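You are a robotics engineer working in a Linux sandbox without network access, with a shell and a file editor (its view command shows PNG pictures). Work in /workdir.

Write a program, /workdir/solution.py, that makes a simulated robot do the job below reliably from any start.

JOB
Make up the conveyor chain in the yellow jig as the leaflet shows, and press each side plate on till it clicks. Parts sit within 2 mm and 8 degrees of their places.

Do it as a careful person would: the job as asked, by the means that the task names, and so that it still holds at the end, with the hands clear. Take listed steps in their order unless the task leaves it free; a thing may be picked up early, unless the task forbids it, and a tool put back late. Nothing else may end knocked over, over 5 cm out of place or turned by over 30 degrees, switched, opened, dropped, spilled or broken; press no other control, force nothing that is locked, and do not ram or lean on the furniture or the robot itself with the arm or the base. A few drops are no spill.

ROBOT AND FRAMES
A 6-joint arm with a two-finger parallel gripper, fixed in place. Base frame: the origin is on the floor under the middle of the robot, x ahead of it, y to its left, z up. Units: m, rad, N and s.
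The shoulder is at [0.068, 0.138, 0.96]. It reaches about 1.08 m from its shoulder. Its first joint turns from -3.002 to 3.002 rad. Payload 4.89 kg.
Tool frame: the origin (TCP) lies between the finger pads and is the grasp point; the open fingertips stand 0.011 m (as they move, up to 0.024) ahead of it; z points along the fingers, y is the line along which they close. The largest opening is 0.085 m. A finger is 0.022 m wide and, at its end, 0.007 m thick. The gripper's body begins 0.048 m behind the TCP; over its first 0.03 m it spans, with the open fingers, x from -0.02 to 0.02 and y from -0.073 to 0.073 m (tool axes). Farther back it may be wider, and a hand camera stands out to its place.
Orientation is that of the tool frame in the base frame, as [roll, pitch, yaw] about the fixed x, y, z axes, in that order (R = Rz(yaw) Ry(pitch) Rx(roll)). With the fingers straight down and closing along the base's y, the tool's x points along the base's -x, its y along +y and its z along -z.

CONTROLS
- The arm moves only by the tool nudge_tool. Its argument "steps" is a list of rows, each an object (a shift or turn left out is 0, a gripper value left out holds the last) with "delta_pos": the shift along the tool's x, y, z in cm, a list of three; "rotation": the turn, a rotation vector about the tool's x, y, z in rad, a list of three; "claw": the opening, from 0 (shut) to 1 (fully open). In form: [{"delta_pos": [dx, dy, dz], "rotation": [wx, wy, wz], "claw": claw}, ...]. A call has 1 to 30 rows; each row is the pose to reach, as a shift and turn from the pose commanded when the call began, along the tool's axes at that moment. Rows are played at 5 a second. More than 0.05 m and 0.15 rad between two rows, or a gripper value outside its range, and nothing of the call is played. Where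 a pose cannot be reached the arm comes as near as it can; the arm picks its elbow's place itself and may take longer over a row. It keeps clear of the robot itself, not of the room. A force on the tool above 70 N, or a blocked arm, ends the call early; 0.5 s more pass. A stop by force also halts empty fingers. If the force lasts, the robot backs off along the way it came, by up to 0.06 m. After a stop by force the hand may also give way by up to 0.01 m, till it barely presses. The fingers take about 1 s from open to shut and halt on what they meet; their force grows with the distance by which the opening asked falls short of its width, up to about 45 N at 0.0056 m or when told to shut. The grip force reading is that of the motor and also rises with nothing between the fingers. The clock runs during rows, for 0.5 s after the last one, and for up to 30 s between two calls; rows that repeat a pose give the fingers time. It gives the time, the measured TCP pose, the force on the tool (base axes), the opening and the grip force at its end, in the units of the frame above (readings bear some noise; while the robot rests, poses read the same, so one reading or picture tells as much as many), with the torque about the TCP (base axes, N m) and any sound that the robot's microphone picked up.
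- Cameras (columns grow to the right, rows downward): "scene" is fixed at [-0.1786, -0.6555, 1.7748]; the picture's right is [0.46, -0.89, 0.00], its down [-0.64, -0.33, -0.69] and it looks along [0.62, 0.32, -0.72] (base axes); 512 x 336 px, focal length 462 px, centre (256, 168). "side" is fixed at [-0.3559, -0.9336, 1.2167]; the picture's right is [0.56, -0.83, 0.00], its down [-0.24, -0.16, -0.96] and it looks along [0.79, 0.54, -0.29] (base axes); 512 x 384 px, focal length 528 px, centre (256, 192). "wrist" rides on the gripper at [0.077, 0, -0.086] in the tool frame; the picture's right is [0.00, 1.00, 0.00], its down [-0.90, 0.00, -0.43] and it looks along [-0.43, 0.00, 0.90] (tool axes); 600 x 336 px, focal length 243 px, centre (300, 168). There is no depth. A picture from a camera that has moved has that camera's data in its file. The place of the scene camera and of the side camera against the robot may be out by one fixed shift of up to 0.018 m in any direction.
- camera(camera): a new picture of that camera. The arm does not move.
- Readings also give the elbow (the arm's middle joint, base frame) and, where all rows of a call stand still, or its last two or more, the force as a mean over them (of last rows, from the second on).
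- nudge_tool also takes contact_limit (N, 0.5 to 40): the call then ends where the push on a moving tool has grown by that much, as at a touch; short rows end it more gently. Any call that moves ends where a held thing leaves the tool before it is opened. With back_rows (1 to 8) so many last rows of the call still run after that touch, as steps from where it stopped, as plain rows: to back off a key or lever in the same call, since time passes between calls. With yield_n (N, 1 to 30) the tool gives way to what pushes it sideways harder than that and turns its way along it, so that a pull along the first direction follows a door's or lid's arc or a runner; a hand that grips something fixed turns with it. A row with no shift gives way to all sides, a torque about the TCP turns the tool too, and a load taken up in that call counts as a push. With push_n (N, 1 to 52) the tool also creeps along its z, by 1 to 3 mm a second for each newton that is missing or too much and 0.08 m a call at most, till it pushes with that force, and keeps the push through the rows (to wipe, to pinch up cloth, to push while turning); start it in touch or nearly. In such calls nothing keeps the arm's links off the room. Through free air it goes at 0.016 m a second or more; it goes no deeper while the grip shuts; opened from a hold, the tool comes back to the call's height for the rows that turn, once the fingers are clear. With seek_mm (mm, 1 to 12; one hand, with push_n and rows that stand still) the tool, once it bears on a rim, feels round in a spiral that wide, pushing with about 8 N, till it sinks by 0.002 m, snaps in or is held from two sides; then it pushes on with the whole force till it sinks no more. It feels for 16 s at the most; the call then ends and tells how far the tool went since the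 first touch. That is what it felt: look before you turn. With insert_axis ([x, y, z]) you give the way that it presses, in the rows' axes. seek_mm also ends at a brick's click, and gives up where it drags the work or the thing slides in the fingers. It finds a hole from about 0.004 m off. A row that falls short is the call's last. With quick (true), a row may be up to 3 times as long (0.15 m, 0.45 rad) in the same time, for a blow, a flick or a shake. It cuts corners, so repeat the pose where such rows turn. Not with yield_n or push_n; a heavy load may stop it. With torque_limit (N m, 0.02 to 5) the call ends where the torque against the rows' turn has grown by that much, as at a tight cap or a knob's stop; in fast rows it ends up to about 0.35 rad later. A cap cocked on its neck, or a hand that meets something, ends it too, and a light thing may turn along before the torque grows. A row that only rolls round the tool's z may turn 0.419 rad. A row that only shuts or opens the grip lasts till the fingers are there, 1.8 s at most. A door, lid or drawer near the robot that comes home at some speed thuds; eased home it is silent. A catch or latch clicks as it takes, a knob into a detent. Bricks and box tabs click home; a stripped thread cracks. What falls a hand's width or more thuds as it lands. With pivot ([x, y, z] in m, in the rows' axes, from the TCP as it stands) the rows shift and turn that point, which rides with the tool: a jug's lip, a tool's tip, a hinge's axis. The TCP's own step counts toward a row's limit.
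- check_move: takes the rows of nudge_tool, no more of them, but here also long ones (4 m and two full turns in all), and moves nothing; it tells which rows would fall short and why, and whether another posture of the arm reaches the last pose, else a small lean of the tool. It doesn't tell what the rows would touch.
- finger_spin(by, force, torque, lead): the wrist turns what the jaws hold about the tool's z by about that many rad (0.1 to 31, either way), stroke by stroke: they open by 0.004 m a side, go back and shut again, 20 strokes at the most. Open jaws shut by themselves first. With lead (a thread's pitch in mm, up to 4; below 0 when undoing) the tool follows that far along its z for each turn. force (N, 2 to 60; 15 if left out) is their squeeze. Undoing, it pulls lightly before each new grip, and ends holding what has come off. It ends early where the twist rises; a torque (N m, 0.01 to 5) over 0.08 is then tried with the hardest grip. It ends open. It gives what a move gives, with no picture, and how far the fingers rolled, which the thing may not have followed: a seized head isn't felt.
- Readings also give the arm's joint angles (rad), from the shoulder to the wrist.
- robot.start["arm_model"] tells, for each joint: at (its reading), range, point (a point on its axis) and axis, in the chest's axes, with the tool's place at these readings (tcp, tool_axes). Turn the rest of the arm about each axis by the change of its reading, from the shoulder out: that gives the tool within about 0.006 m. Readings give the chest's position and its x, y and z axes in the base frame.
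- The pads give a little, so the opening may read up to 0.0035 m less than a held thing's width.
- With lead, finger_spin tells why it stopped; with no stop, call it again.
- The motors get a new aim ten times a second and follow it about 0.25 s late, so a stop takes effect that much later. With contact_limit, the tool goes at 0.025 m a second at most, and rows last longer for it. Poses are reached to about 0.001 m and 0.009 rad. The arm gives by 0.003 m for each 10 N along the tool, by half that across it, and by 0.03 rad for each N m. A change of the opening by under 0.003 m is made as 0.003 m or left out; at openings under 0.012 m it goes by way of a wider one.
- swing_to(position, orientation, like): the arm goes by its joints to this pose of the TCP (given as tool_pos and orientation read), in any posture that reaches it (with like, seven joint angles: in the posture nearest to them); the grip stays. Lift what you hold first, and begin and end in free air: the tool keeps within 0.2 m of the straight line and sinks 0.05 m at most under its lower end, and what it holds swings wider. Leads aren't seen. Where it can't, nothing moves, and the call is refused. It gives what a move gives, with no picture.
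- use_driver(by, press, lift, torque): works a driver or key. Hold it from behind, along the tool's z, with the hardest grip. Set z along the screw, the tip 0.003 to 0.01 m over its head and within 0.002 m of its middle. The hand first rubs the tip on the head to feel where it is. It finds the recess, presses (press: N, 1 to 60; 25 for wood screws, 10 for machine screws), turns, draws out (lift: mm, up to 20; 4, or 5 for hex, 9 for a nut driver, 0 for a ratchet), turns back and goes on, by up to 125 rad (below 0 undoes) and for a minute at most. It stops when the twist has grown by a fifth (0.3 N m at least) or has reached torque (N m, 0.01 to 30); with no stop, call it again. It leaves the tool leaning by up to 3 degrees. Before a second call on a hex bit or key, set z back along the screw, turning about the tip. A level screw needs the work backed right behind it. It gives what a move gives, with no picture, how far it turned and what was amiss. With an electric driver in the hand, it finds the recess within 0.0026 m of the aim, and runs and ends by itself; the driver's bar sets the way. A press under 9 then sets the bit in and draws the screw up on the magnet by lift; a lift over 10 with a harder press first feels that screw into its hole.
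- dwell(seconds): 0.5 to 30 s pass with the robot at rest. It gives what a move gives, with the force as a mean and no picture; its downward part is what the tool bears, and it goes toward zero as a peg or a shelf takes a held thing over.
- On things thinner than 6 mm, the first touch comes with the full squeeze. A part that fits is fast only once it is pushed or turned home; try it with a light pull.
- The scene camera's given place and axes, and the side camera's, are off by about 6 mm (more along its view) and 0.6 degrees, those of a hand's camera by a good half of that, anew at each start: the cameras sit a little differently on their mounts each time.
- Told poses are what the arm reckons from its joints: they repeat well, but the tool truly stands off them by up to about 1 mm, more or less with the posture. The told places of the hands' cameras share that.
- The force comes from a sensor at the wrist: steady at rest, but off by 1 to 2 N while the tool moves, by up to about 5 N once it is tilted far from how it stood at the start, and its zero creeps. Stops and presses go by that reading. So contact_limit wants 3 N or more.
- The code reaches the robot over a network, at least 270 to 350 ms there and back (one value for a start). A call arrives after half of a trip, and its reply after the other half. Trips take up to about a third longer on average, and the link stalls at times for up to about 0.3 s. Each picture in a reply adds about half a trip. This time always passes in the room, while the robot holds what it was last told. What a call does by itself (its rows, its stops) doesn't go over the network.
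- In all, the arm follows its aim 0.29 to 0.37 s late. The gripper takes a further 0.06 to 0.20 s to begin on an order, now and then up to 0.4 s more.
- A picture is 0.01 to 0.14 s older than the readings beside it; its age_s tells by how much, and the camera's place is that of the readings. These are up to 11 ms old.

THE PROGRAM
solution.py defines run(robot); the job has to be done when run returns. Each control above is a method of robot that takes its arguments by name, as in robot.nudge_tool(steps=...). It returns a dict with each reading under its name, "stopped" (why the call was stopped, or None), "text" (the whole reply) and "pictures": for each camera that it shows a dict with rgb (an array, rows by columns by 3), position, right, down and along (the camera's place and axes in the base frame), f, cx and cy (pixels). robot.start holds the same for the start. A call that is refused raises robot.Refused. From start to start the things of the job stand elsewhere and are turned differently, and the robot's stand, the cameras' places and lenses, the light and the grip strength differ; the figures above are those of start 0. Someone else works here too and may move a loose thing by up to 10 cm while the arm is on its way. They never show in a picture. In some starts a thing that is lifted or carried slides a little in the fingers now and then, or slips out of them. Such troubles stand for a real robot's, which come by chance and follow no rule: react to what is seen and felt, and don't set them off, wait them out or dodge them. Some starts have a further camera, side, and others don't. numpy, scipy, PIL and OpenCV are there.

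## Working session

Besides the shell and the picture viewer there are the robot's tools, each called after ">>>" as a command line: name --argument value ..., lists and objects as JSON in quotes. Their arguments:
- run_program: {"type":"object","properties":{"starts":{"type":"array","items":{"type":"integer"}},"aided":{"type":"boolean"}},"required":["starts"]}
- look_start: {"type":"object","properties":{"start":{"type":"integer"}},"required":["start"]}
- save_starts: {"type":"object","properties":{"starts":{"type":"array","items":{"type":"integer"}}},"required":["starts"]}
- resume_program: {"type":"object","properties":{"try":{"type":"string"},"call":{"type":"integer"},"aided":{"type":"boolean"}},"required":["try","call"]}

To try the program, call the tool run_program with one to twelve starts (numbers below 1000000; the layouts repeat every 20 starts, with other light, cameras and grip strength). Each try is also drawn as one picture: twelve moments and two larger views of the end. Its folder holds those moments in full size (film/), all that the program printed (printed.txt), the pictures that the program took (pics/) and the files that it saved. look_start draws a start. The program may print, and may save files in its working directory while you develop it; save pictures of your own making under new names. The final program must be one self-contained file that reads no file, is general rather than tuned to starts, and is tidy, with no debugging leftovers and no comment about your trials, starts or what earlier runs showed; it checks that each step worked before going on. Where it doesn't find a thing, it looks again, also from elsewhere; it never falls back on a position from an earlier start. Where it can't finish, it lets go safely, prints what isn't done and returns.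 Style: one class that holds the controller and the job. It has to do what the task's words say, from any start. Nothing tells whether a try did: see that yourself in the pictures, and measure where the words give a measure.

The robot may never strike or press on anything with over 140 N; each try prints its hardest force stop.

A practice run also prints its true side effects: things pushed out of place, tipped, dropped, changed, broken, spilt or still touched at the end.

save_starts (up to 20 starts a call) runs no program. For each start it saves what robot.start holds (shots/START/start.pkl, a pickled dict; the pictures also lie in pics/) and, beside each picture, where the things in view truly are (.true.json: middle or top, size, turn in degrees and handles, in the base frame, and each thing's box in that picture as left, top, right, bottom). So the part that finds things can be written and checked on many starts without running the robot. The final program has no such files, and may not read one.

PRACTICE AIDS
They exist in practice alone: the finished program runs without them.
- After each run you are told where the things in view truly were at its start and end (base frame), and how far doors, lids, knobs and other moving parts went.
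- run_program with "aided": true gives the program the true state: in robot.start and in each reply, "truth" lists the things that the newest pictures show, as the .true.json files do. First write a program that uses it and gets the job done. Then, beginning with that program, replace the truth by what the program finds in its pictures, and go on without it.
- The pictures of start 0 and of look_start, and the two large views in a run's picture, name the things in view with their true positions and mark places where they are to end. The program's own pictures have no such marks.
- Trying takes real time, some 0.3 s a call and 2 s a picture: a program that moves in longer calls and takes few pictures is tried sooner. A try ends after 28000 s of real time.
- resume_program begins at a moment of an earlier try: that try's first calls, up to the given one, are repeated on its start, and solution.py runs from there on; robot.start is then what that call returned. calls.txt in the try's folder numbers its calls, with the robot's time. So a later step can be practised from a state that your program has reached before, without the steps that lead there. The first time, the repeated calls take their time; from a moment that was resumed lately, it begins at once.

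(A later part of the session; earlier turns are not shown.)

```bash
cd /workdir; cat > dev/base.py <<'E'
import pickle
import numpy as np
from scipy.spatial.transform import Rotation as Rot

def down(yaw, tilt=0.0):
    """tool x points along yaw, z down; tilt about the tool y"""
    x=np.array([np.cos(yaw),np.sin(yaw),0]); z=np.array([0,0,-1.])
    return np.column_stack([x,np.cross(z,x),z])@Rot.from_rotvec([0,tilt,0]).as_matrix()

class B:
    def __init__(s,robot):
        s.r=robot; s.last=robot.start; s.log=[]
        s.p,s.R=s.meas(); s.claw=1.0
    def meas(s):
        return np.array(s.last['tool_pos']),Rot.from_euler('xyz',s.last['orientation']).as_matrix()
    def go(s,p,R=None,claw=None,step=0.04,hold=0,**kw):
        R=s.R if R is None else R; p=np.array(p,float)
        while True:
            d=s.R.T@(p-s.p); w=Rot.from_matrix(s.R.T@R).as_rotvec()
            n=max(1,int(np.ceil(max(np.linalg.norm(d)/step,np.linalg.norm(w)/0.14))))
            m=min(n,30-hold)
            rows=[dict(delta_pos=(d*100*i/n).tolist(),rotation=(w*i/n).tolist()) for i in range(1,m+1)]
            if claw is not None: rows[0]['claw']=claw
            rows+= [dict(rows[-1])]*hold
            s.last=s.r.nudge_tool(steps=rows,**kw)
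            s.p=s.p+s.R@d*m/n; s.R=s.R@Rot.from_rotvec(w*m/n).as_matrix()
            if s.last['stopped']:
                print('STOP',s.last['text']); s.p,s.R=s.meas(); return s.last
            if m==n: return s.last
    def pic(s,tag,cam='wrist'):
        o=s.r.camera(camera=cam)
        s.log.append(dict(tag=tag,reply=o,last={k:v for k,v in s.last.items() if k!='pictures'},cmd=(s.p,s.R)))
        return o
    def save(s):
        pickle.dump(s.log,open('log.pkl','wb'))
E
cat dev/base.py > solution.py; cat >> solution.py <<'E'
def run(robot):
    b=B(robot); T=robot.start['truth']; print(T); print(dir(robot))
    if isinstance(T,dict): T=T['things']
    get=lambda n:[t for t in T if t['name']==n]
    j=get('chain jig')[0]; a=np.radians(j['yaw']); c=np.array(j['centre']); c[2]=0.74
    ex=np.array([np.cos(a),np.sin(a),0]); ey=np.array([-np.sin(a),np.cos(a),0]); ez=np.array([0,0,1.])
    o=b.go(c+ez*.28,down(a-np.pi/2)); print(o['text'],o.keys(),o['pictures'].keys())
    o=b.pic('top'); print(o['text'],o.keys())
    b.go(c+ez*.22+ey*.17,down(a-np.pi/2,-0.6)); b.pic('leaf')
    for u in(-.1,0,.1):
        b.go(c+ez*.19+ey*.23+ex*u,down(a-np.pi/2,-0.6)); b.pic('leaf')
        b.go(c+ez*.10+ey*.18+ex*u,down(a-np.pi/2,-0.6)); b.pic('leaf')
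    b.go(c+ez*.12,down(a-np.pi/2)); b.pic('jig')
    for u in(-.11,0,.11):
        b.go(c+ez*.06+ex*u-ey*.0,down(a-np.pi/2)); b.pic('jig');print(b.p,b.last['text'])
    b.go(c+ez*.06+ex*.11,down(a-np.pi/2,-.3)); b.pic('jig')
    for n in('pin link','roller link','side plate'):
        t=get(n)[0]; p=np.array(t['centre']); y=np.radians(t['yaw'])
        b.go(b.p+ez*.08)
        b.go(p+ez*.1,down(y-np.pi/2))
        b.go(p+ez*.03,down(y-np.pi/2)); b.pic(n)
        b.go(p+ez*.015,down(y-np.pi/2,-.45)); b.pic(n)
        b.go(p+ez*.06,down(y-np.pi/2))
    b.save()
E
```

```text
(no output)
```

>>> run_program --starts '[2]' --aided true

```text
start 2: the program ran to its end; ended at 64 s after 47 calls; force stops 0; side effects: none; picture: runs/003_start2/film.png
truly, at the start (base frame, m): chain jig middle [0.474, 0.516, 0.757], turned -45.0 degrees; pin link middle [0.227, 0.618, 0.775], turned -40.0 degrees; pin link middle [0.281, 0.683, 0.775], turned -40.0 degrees; pin link middle [0.335, 0.749, 0.775], turned -40.0 degrees; roller link middle [0.309, 0.477, 0.75], turned 169.0 degrees; roller link middle [0.237, 0.778, 0.762], turned -40.0 degrees; roller link middle [0.761, 0.207, 0.75], turned -116.0 degrees; roller link middle [0.722, 0.27, 0.762], turned -53.0 degrees; side plate middle [0.561, 0.268, 0.766], turned -53.0 degrees; side plate middle [0.629, 0.319, 0.766], turned -53.0 degrees; side plate middle [0.697, 0.37, 0.766], turned -53.0 degrees; parts board middle [0.656, 0.283, 0.752], turned -53.0 degrees
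truly, at the end (base frame, m): chain jig middle [0.474, 0.516, 0.757], turned -45.0 degrees; pin link middle [0.227, 0.618, 0.775], turned -40.0 degrees; pin link middle [0.281, 0.683, 0.775], turned -40.0 degrees; pin link middle [0.335, 0.749, 0.775], turned -40.0 degrees; roller link middle [0.309, 0.477, 0.75], turned 169.0 degrees; roller link middle [0.237, 0.778, 0.762], turned -40.0 degrees; roller link middle [0.761, 0.207, 0.75], turned -116.0 degrees; roller link middle [0.722, 0.27, 0.762], turned -53.0 degrees; side plate middle [0.561, 0.268, 0.766], turned -53.0 degrees; side plate middle [0.629, 0.319, 0.766], turned -53.0 degrees; side plate middle [0.697, 0.37, 0.766], turned -53.0 degrees; parts board middle [0.656, 0.283, 0.752], turned -53.0 degrees
ate__', '__gt__', '__hash__', '__init__', '__init_subclass__', '__le__', '__lt__', '__module__', '__ne__', '__new__', '__reduce__', '__reduce_ex__', '__repr__', '__setattr__', '__sizeof__', '__static_attributes__', '__str__', '__subclasshook__', '__weakref__', '_answer', '_n', 'start']
time_s: 2.8
tool_pos: [0.4737, 0.5162, 1.0197]
orientation: [-3.14, -0.005, -2.356]
contact_force: [0.5, 0.3, -0.2]
wrist_torque: [-0.04, 0.07, 0.0]
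opening: 0.0852
gripper_force: 0.0
joint angles: [0.691, 0.405, 0.0, 1.395, 1.794, 1.573, -0.094]
elbow: [0.184, 0.112, 1.351]
joints allow a turn about the tool's z of: [3.142, -2.967]
chest position: [0.0002, -0.0001, 0.96]
chest axes: [[1.0, 0.0001, 0.0], [-0.0001, 1.0, 0.0], [0.0, 0.0, 1.0]] dict_keys(['stopped', 'text', 'time_s', 'tool_pos', 'orientation', 'contact_force', 'wrist_torque', 'opening', 'gripper_force', 'joint angles', 'elbow', "joints allow a turn about the tool's z of", 'chest position', 'chest axes', 'truth', 'pictures']) dict_keys([])
taken dict_keys(['stopped', 'text', 'taken', 'truth', 'pictures'])
[0.39621825 0.59378175 0.8       ] time_s: 22.8
tool_pos: [0.3959, 0.5939, 0.8004]
orientation: [-3.14, 0.002, -2.36]
contact_force: [0.1, -0.1, 0.1]
wrist_torque: [0.02, 0.02, 0.0]
opening: 0.0852
gripper_force: 0.1
joint angles: [0.859, 0.677, 0.0, 1.583, 2.26, 1.573, 0.077]
elbow: [0.2291, 0.2059, 1.2911]
joints allow a turn about the tool's z of: [2.967, -3.142]
chest position: [0.0002, 0.0, 0.96]
chest axes: [[1.0, 0.0001, 0.0], [-0.0001, 1.0, -0.0001], [0.0, 0.0001, 1.0]]
[0.474 0.516 0.8  ] time_s: 25.0
tool_pos: [0.4738, 0.516, 0.8002]
orientation: [3.14, 0.002, -2.36]
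contact_force: [-0.4, 0.0, 0.2]
wrist_torque: [-0.01, -0.05, -0.01]
opening: 0.0852
gripper_force: 0.1
joint angles: [0.689, 0.639, 0.0, 1.656, 2.295, 1.569, -0.091]
elbow: [0.2509, 0.167, 1.3008]
joints allow a turn about the tool's z of: [3.142, -2.967]
chest position: [0.0002, -0.0001, 0.96]
chest axes: [[1.0, -0.0001, 0.0], [0.0001, 1.0, 0.0], [0.0, 0.0, 1.0]]
[0.55178175 0.43821825 0.8       ] time_s: 27.0
tool_pos: [0.5515, 0.4382, 0.8001]
orientation: [3.138, 0.002, -2.36]
contact_force: [-0.1, -0.3, 1.2]
wrist_torque: [0.03, -0.01, -0.01]
opening: 0.0852
gripper_force: 0.0
joint angles: [0.522, 0.634, 0.0, 1.665, 2.299, 1.567, -0.26]
elbow: [0.274, 0.1311, 1.303]
joints allow a turn about the tool's z of: [3.316, -2.793]
chest position: [0.0002, -0.0001, 0.96]
chest axes: [[1.0, -0.0001, 0.0], [0.0001, 1.0, 0.0], [0.0, 0.0, 1.0]]
```

```bash
cd /workdir; ls runs/003_start2 runs/003_start2/pics; head -c 1500 runs/003_start2/printed.txt; head -20 runs/003_start2/calls.txt; cat > dev/grid.py <<'E'
import sys,cv2,numpy as np
# grid.py out cols scale files...
out,cols,sc=sys.argv[1],int(sys.argv[2]),float(sys.argv[3]); ims=[]
for f in sys.argv[4:]:
    im=cv2.imread(f); im=cv2.resize(im,(int(600*sc),int(336*sc)),interpolation=cv2.INTER_CUBIC)
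    cv2.putText(im,f.split('/')[-1][:3],(5,20),0,.7,(0,0,255),2); ims.append(im)
while len(ims)%cols: ims.append(ims[0]*0)
cv2.imwrite(out,np.vstack([np.hstack(ims[i:i+cols]) for i in range(0,len(ims),cols)]))
E
F=($(ls runs/003_start2/pics/*wrist.png)); echo ${#F[@]}; python dev/grid.py dev/a.png 3 1 ${F[@]:0:9}; python dev/grid.py dev/b.png 3 1 ${F[@]:9:12}
```

```text
runs/003_start2:
calls.txt
film
film.png
log.pkl
pics
printed.txt
solution.py

runs/003_start2/pics:
000_scene.json
000_scene.png
000_side.json
000_side.png
000_wrist.json
000_wrist.png
002_wrist.json
002_wrist.png
005_wrist.json
005_wrist.png
007_wrist.json
007_wrist.png
009_wrist.json
009_wrist.png
012_wrist.json
012_wrist.png
014_wrist.json
014_wrist.png
016_wrist.json
016_wrist.png
019_wrist.json
019_wrist.png
021_wrist.json
021_wrist.png
023_wrist.json
023_wrist.png
026_wrist.json
026_wrist.png
028_wrist.json
028_wrist.png
031_wrist.json
031_wrist.png
036_wrist.json
036_wrist.png
038_wrist.json
038_wrist.png
045_wrist.json
045_wrist.png
047_wrist.json
047_wrist.png
054_wrist.json
054_wrist.png
056_wrist.json
056_wrist.png
[{'name': 'chain jig', 'centre': [0.474, 0.516, 0.757], 'size': [0.32, 0.07, 0.034], 'yaw': -45.0, 'tilt': 0, 'foot_top_z': [0.74, 0.774]}, {'name': 'pin link', 'centre': [0.227, 0.618, 0.775], 'size': [0.056, 0.018, 0.031], 'yaw': -40.0, 'tilt': 0, 'foot_top_z': [0.76, 0.791]}, {'name': 'pin link', 'centre': [0.281, 0.683, 0.775], 'size': [0.056, 0.018, 0.031], 'yaw': -40.0, 'tilt': 0, 'foot_top_z': [0.76, 0.791]}, {'name': 'pin link', 'centre': [0.335, 0.749, 0.775], 'size': [0.056, 0.018, 0.031], 'yaw': -40.0, 'tilt': 0, 'foot_top_z': [0.76, 0.791]}, {'name': 'roller link', 'centre': [0.309, 0.477, 0.75], 'size': [0.06, 0.022, 0.019], 'yaw': 169.0, 'tilt': 0, 'foot_top_z': [0.74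, 0.759]}, {'name': 'roller link', 'centre': [0.237, 0.778, 0.762], 'size': [0.06, 0.022, 0.019], 'yaw': -40.0, 'tilt': 0, 'foot_top_z': [0.752, 0.771]}, {'name': 'roller link', 'centre': [0.761, 0.207, 0.75], 'size': [0.06, 0.022, 0.019], 'yaw': -116.0, 'tilt': 0, 'foot_top_z': [0.74, 0.759]}, {'name': 'roller link', 'centre': [0.722, 0.27, 0.762], 'size': [0.06, 0.022, 0.019], 'yaw': -53.0, 'tilt': 0, 'foot_top_z': [0.752, 0.771]}, {'name': 'side plate', 'centre': [0.561, 0.268, 0.766], 'size': [0.056, 0.018, 0.003], 'yaw': -53.0, 'tilt': 0, 'foot_top_z': [0.764, 0.767]}, {'name': 'side plate', 'centre': [0.629, 0.319, 0.766], 'size': [0.056, 0.018, 0.003], 'yaw': -53.0, 'tilt': 0, 'foot_top_z': [0.764, 0.767]}, {'name': 'side plate', 'centre': [0.697, 0.37, 0.766], 'size': [0.056, 0.018, 0.003], 1 2.8 s nudge_tool
2 3.1 s camera
3 5.2 s nudge_tool
4 5.5 s camera
5 7.5 s nudge_tool
6 7.8 s camera
7 9.5 s nudge_tool
8 9.8 s camera
9 11.7 s nudge_tool
10 12.0 s camera
11 13.7 s nudge_tool
12 14.0 s camera
13 15.9 s nudge_tool
14 16.3 s camera
15 18.0 s nudge_tool
16 18.3 s camera
17 20.6 s nudge_tool
18 20.9 s camera
19 22.8 s nudge_tool
20 23.1 s camera
20
```

View /workdir/dev/a.png

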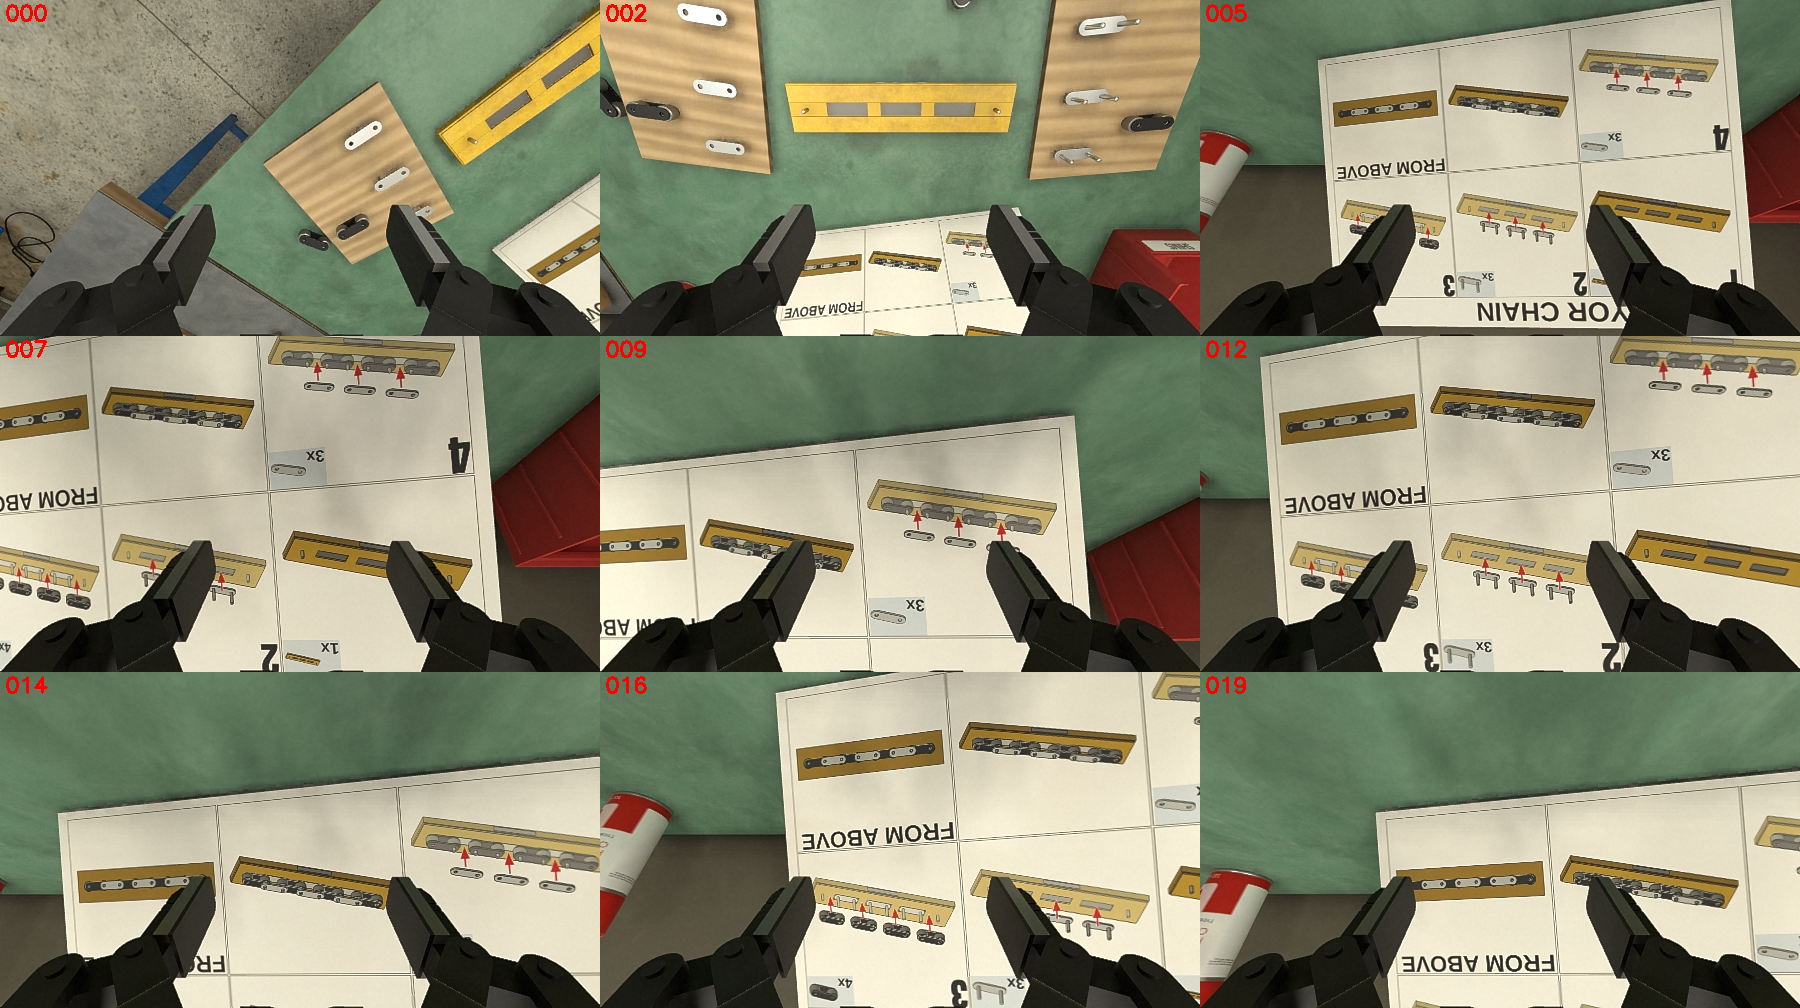

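View /workdir/dev/b.png

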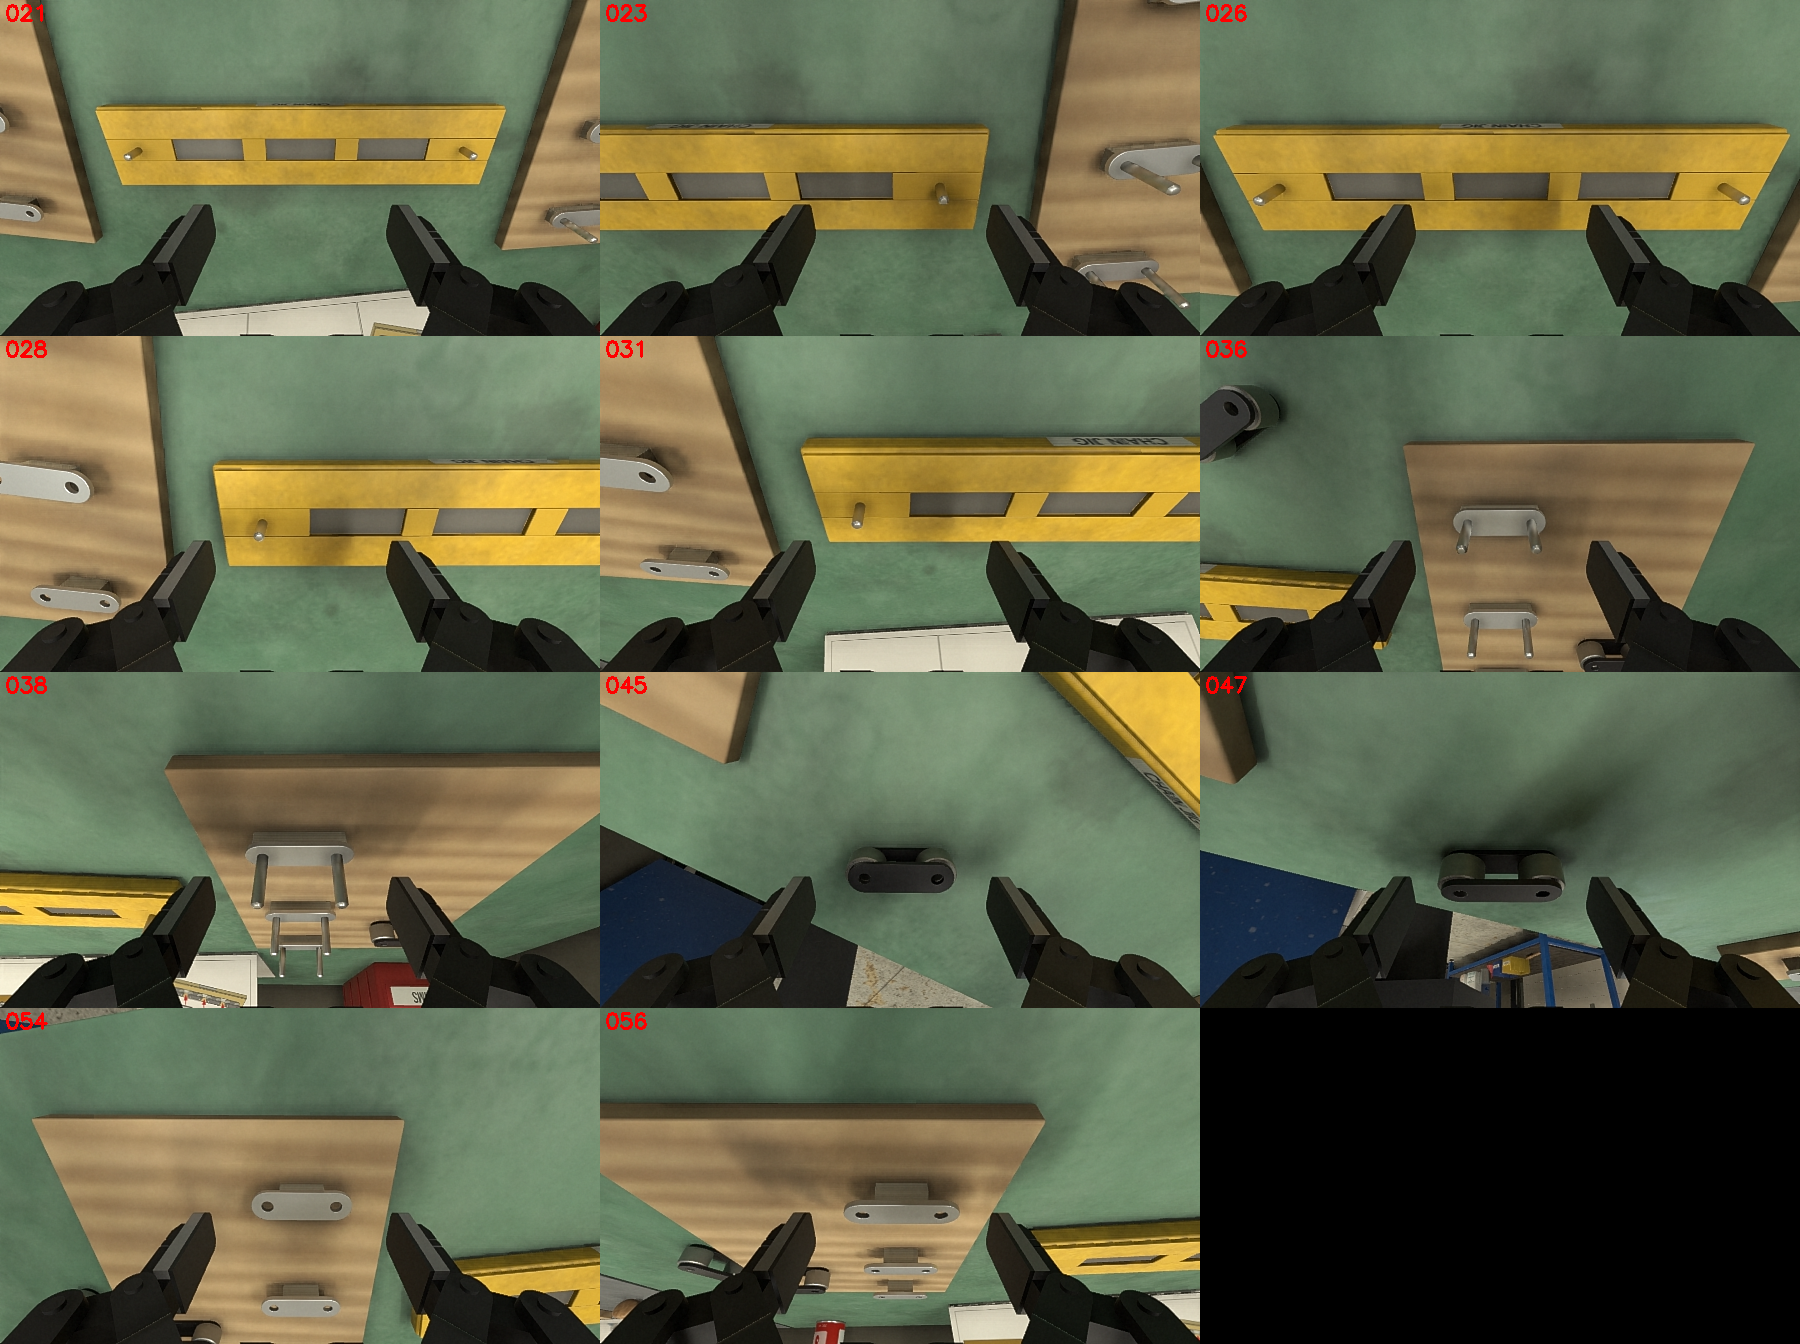

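```bash
cd /workdir; cat > dev/crop.py <<'E'
import sys,cv2,numpy as np
# crop.py out cols scale w h gamma file:x:y ...
out,cols,sc,w,h,g=sys.argv[1],int(sys.argv[2]),int(sys.argv[3]),int(sys.argv[4]),int(sys.argv[5]),float(sys.argv[6]); ims=[]
for a in sys.argv[7:]:
    f,x,y=a.split(':'); x=int(x); y=int(y)
    im=cv2.imread(f); im=cv2.copyMakeBorder(im,0,200,0,200,0)[y:y+h,x:x+w]; im=((im/255.)**g*255).astype(np.uint8)
    im=cv2.resize(im,None,fx=sc,fy=sc,interpolation=cv2.INTER_CUBIC)
    cv2.putText(im,f.split('/')[-1][:3]+f' {x},{y}',(5,20),0,.6,(0,0,255),2); ims.append(im)
while len(ims)%cols: ims.append(ims[0]*0)
cv2.imwrite(out,np.vstack([np.hstack(ims[i:i+cols]) for i in range(0,len(ims),cols)]))
E
P=runs/003_start2/pics; python dev/crop.py dev/a.png 2 5 150 90 0.7 $P/036_wrist.png:225:150 $P/038_wrist.png:225:150 $P/045_wrist.png:225:150 $P/047_wrist.png:225:150 $P/054_wrist.png:225:150 $P/056_wrist.png:225:150 $P/031_wrist.png:190:95 $P/028_wrist.png:240:140
```

```text
(no output)
```

View /workdir/dev/a.png

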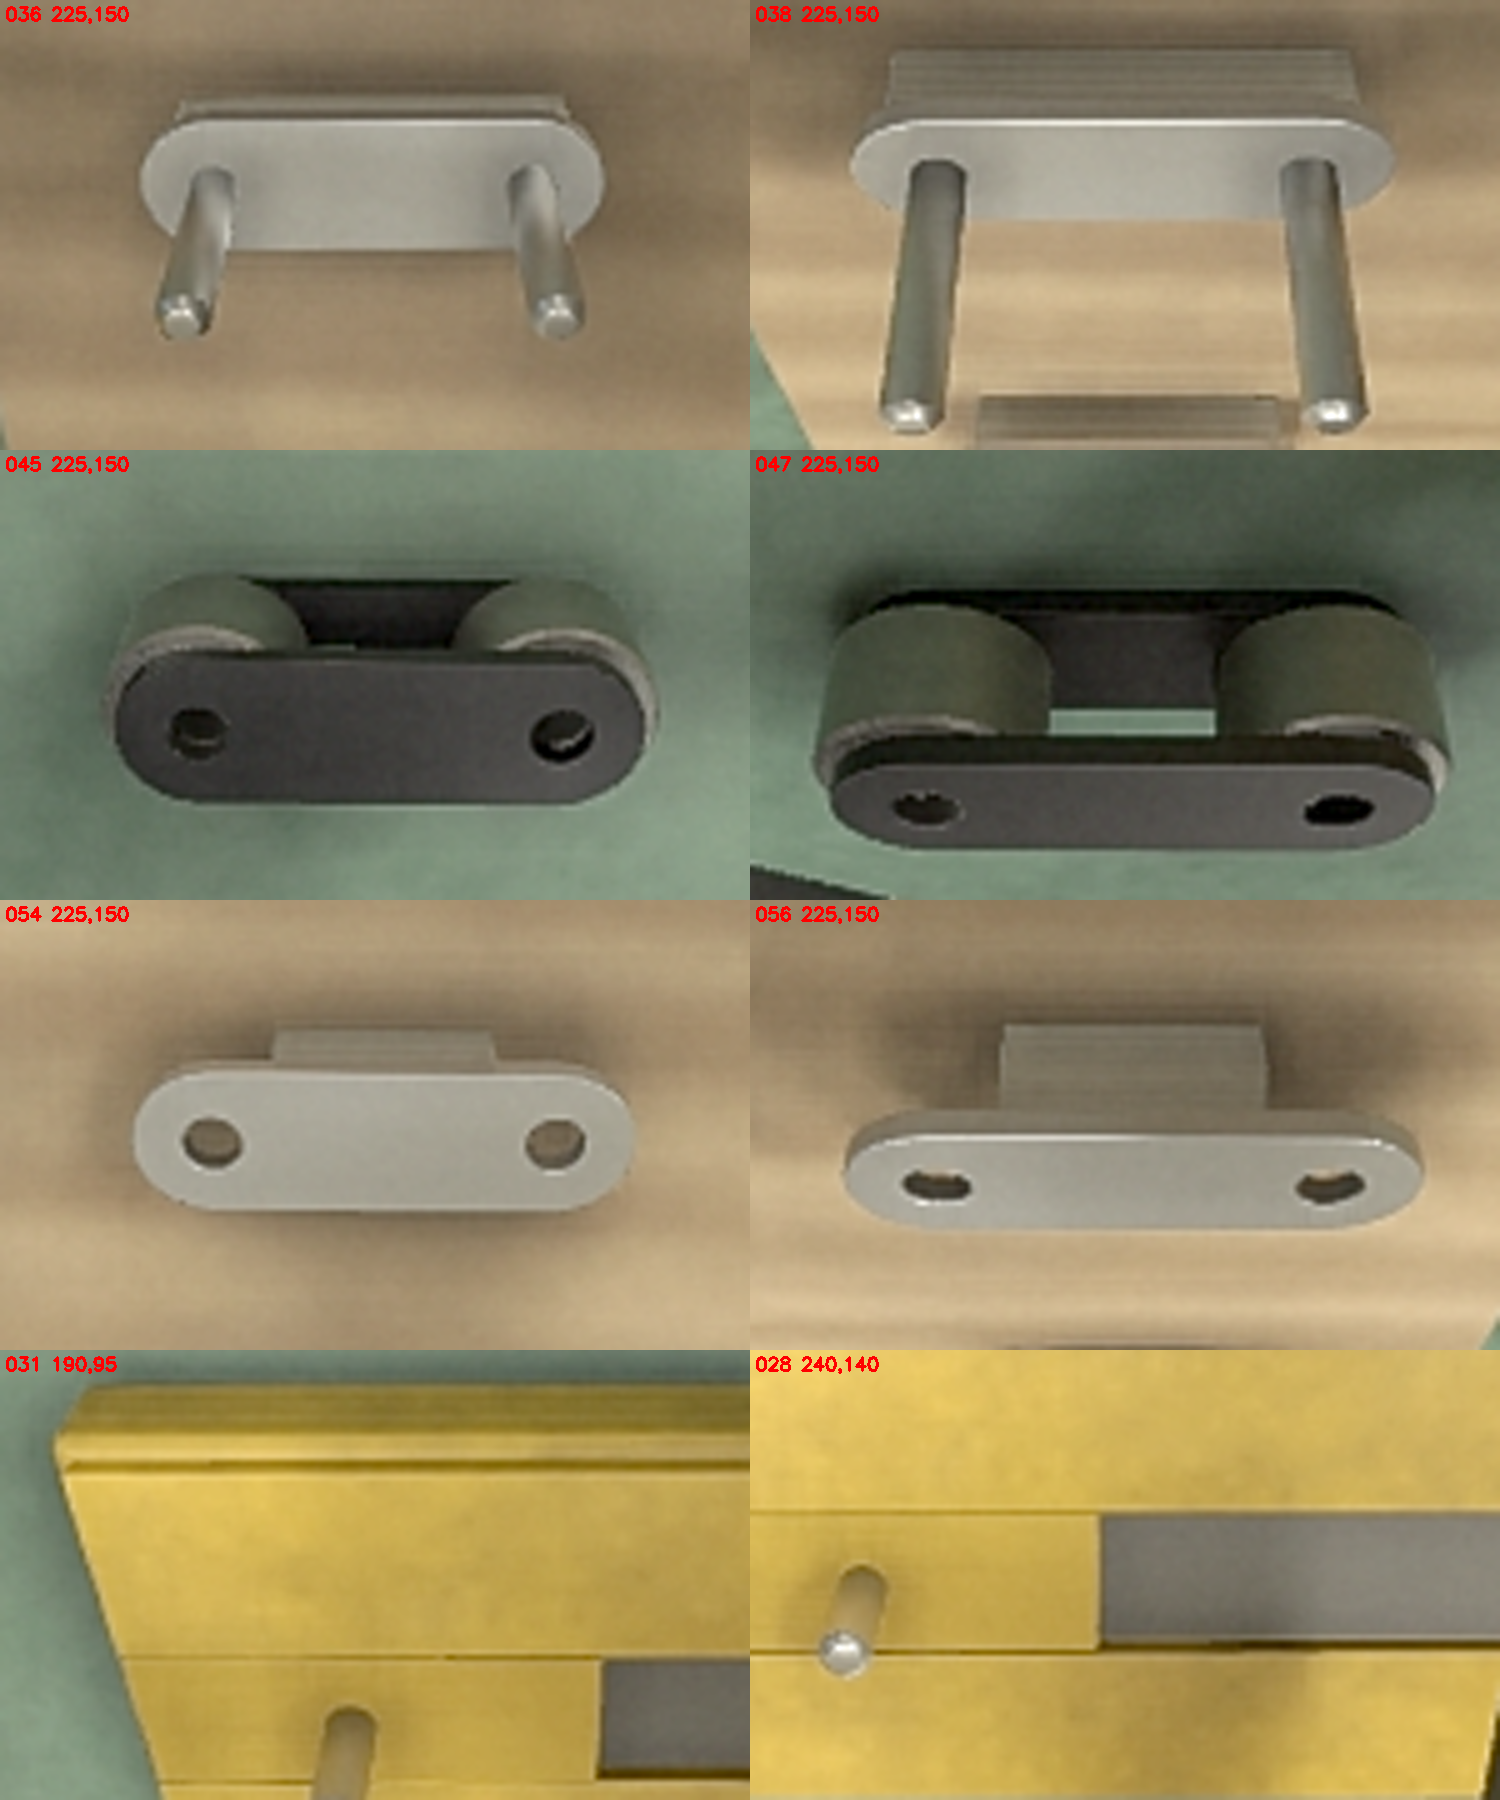

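```bash
cd /workdir; python - <<'E'
import pickle,numpy as np,cv2
np.set_printoptions(precision=4,suppress=True,linewidth=200)
ims=[]
for s in range(20):
    d=pickle.load(open(f'shots/{s}/start.pkl','rb')); w=d['pictures']['wrist']
    R=np.array(d['arm_model']['tool_axes']).T
    from scipy.spatial.transform import Rotation as Rot
    R2=Rot.from_euler('xyz',d['orientation']).as_matrix()
    C=np.array([w['right'],w['down'],w['along']]).T
    if s<8: print(s,R2.T@(w['position']-d['tool_pos']),(R2.T@C).T.ravel(),np.abs(R-R2).max())
    ims.append(cv2.resize(w['rgb'][190:290,130:470,::-1],None,fx=1.2,fy=1.2))
cv2.imwrite('dev/a.png',np.vstack([np.hstack(ims[i:i+4]) for i in range(0,20,4)]))
E
cat dev/base.py > solution.py; cat >> solution.py <<'E'
def run(robot):
    np.set_printoptions(precision=2,suppress=True)
    b=B(robot); T=robot.start['truth']
    get=lambda n:[t for t in T if t['name']==n]
    j=get('chain jig')[0]; a=np.radians(j['yaw']); c=np.array(j['centre']); c[2]=0.74
    ex=np.array([np.cos(a),np.sin(a),0]); ey=np.array([-np.sin(a),np.cos(a),0]); ez=np.array([0,0,1.])
    def err():
        p,R=b.meas(); return (p-b.p)*1000, Rot.from_matrix(R@b.R.T).as_rotvec()*1000
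    b.go(c+ez*.28,down(a-np.pi/2))
    for u in(-.3,0,.3):
        b.go(c+ez*.26+ex*u+ey*.05,down(a-np.pi/2,.2)); b.pic('survey')
    for dy,t,h,u in[(0,0,.08,0),(0,.4,.10,0),(0,-.3,.08,0),(.8,0,.08,0),(1.57,0,.07,0),(1.57,0,.07,-.09),(1.57,0,.07,.09),(2.5,0,.1,0),(-.8,0,.08,0),(-1.57,0,.07,0),(-1.57,0,.07,.09),(-1.57,0,.07,-.09),(-2.5,0,.1,0),(0,0,.06,.1),(0,0,.06,-.1)]:
        b.go(c+ez*h+ex*u,down(a-np.pi/2+dy,t),hold=1); b.pic('jig'); print(err(),b.last['contact_force'])
    for i in range(3):
        b.go(b.p); print('still',err())
    for i in range(6):
        b.go(b.p+[.0002,0,0]); print('x',err())
    for i in range(6):
        b.go(b.p-[.0002,0,0]); print('-x',err())
    for i in range(5):
        b.go(b.p,b.R@Rot.from_rotvec([0,0,.003]).as_matrix()); print('rz',err())
    for i in range(5):
        b.go(b.p,b.R@Rot.from_rotvec([0,0,-.003]).as_matrix()); print('-rz',err())
    b.go(b.p+ez*.06)
    for cl in(.7,.5,.35,.23,.1,0,1):
        b.go(b.p,claw=cl); b.pic('claw'); print(cl,b.last['opening'])
    for n in('pin link','roller link','side plate'):
      for t in get(n)[:4 if n[0]=='r' else 2]:
        p=np.array(t['centre']); y=np.radians(t['yaw'])
        y=a-np.pi/2+(y-a+np.pi)%np.pi-np.pi/2
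        b.go([*b.p[:2],.86])
        b.go([*p[:2],.86],down(y)); b.pic(n)
        b.go(p+ez*.04,down(y),hold=1); b.pic(n)
        y=a-np.pi/2+(y-a+np.pi/2)%np.pi-np.pi/2
        b.go(p+ez*.06,down(y),hold=1); b.pic(n)
    b.save()
E
```

```text
0 [ 0.0763  0.0004 -0.0863] [ 0.0012  1.     -0.0007 -0.9015  0.0007 -0.4326 -0.4326  0.0012  0.9015] 0.0009041186009630883
1 [ 0.076   0.0005 -0.0862] [ 0.0001  1.     -0.0003 -0.9029  0.     -0.4299 -0.4299  0.0004  0.9029] 0.001192653555099454
2 [ 0.0761  0.0002 -0.0862] [ 0.0012  1.     -0.0003 -0.9026  0.0011 -0.4305 -0.4305  0.0007  0.9026] 0.00040734639894142617
3 [ 0.076   0.0003 -0.0865] [ 0.001   1.     -0.0009 -0.9026  0.0005 -0.4305 -0.4305  0.0012  0.9026] 0.0006073502688179429
4 [ 0.0761  0.     -0.0861] [ 0.0004  1.     -0.0005 -0.9027  0.0002 -0.43   -0.43    0.0007  0.9027] 0.0007073455842488998
5 [ 0.076   0.0003 -0.0863] [-0.0009  1.     -0.001  -0.9022 -0.0013 -0.4314 -0.4314  0.0006  0.9022] 0.0008
6 [ 0.0761  0.0001 -0.0866] [-0.002   1.     -0.0006 -0.9026 -0.0022 -0.4304 -0.4304 -0.0003  0.9026] 0.0006073463989414262
7 [ 0.0759  0.     -0.0866] [ 0.0005  1.     -0.0016 -0.9039 -0.0002 -0.428  -0.428   0.0016  0.9039] 0.001193838757129982
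```

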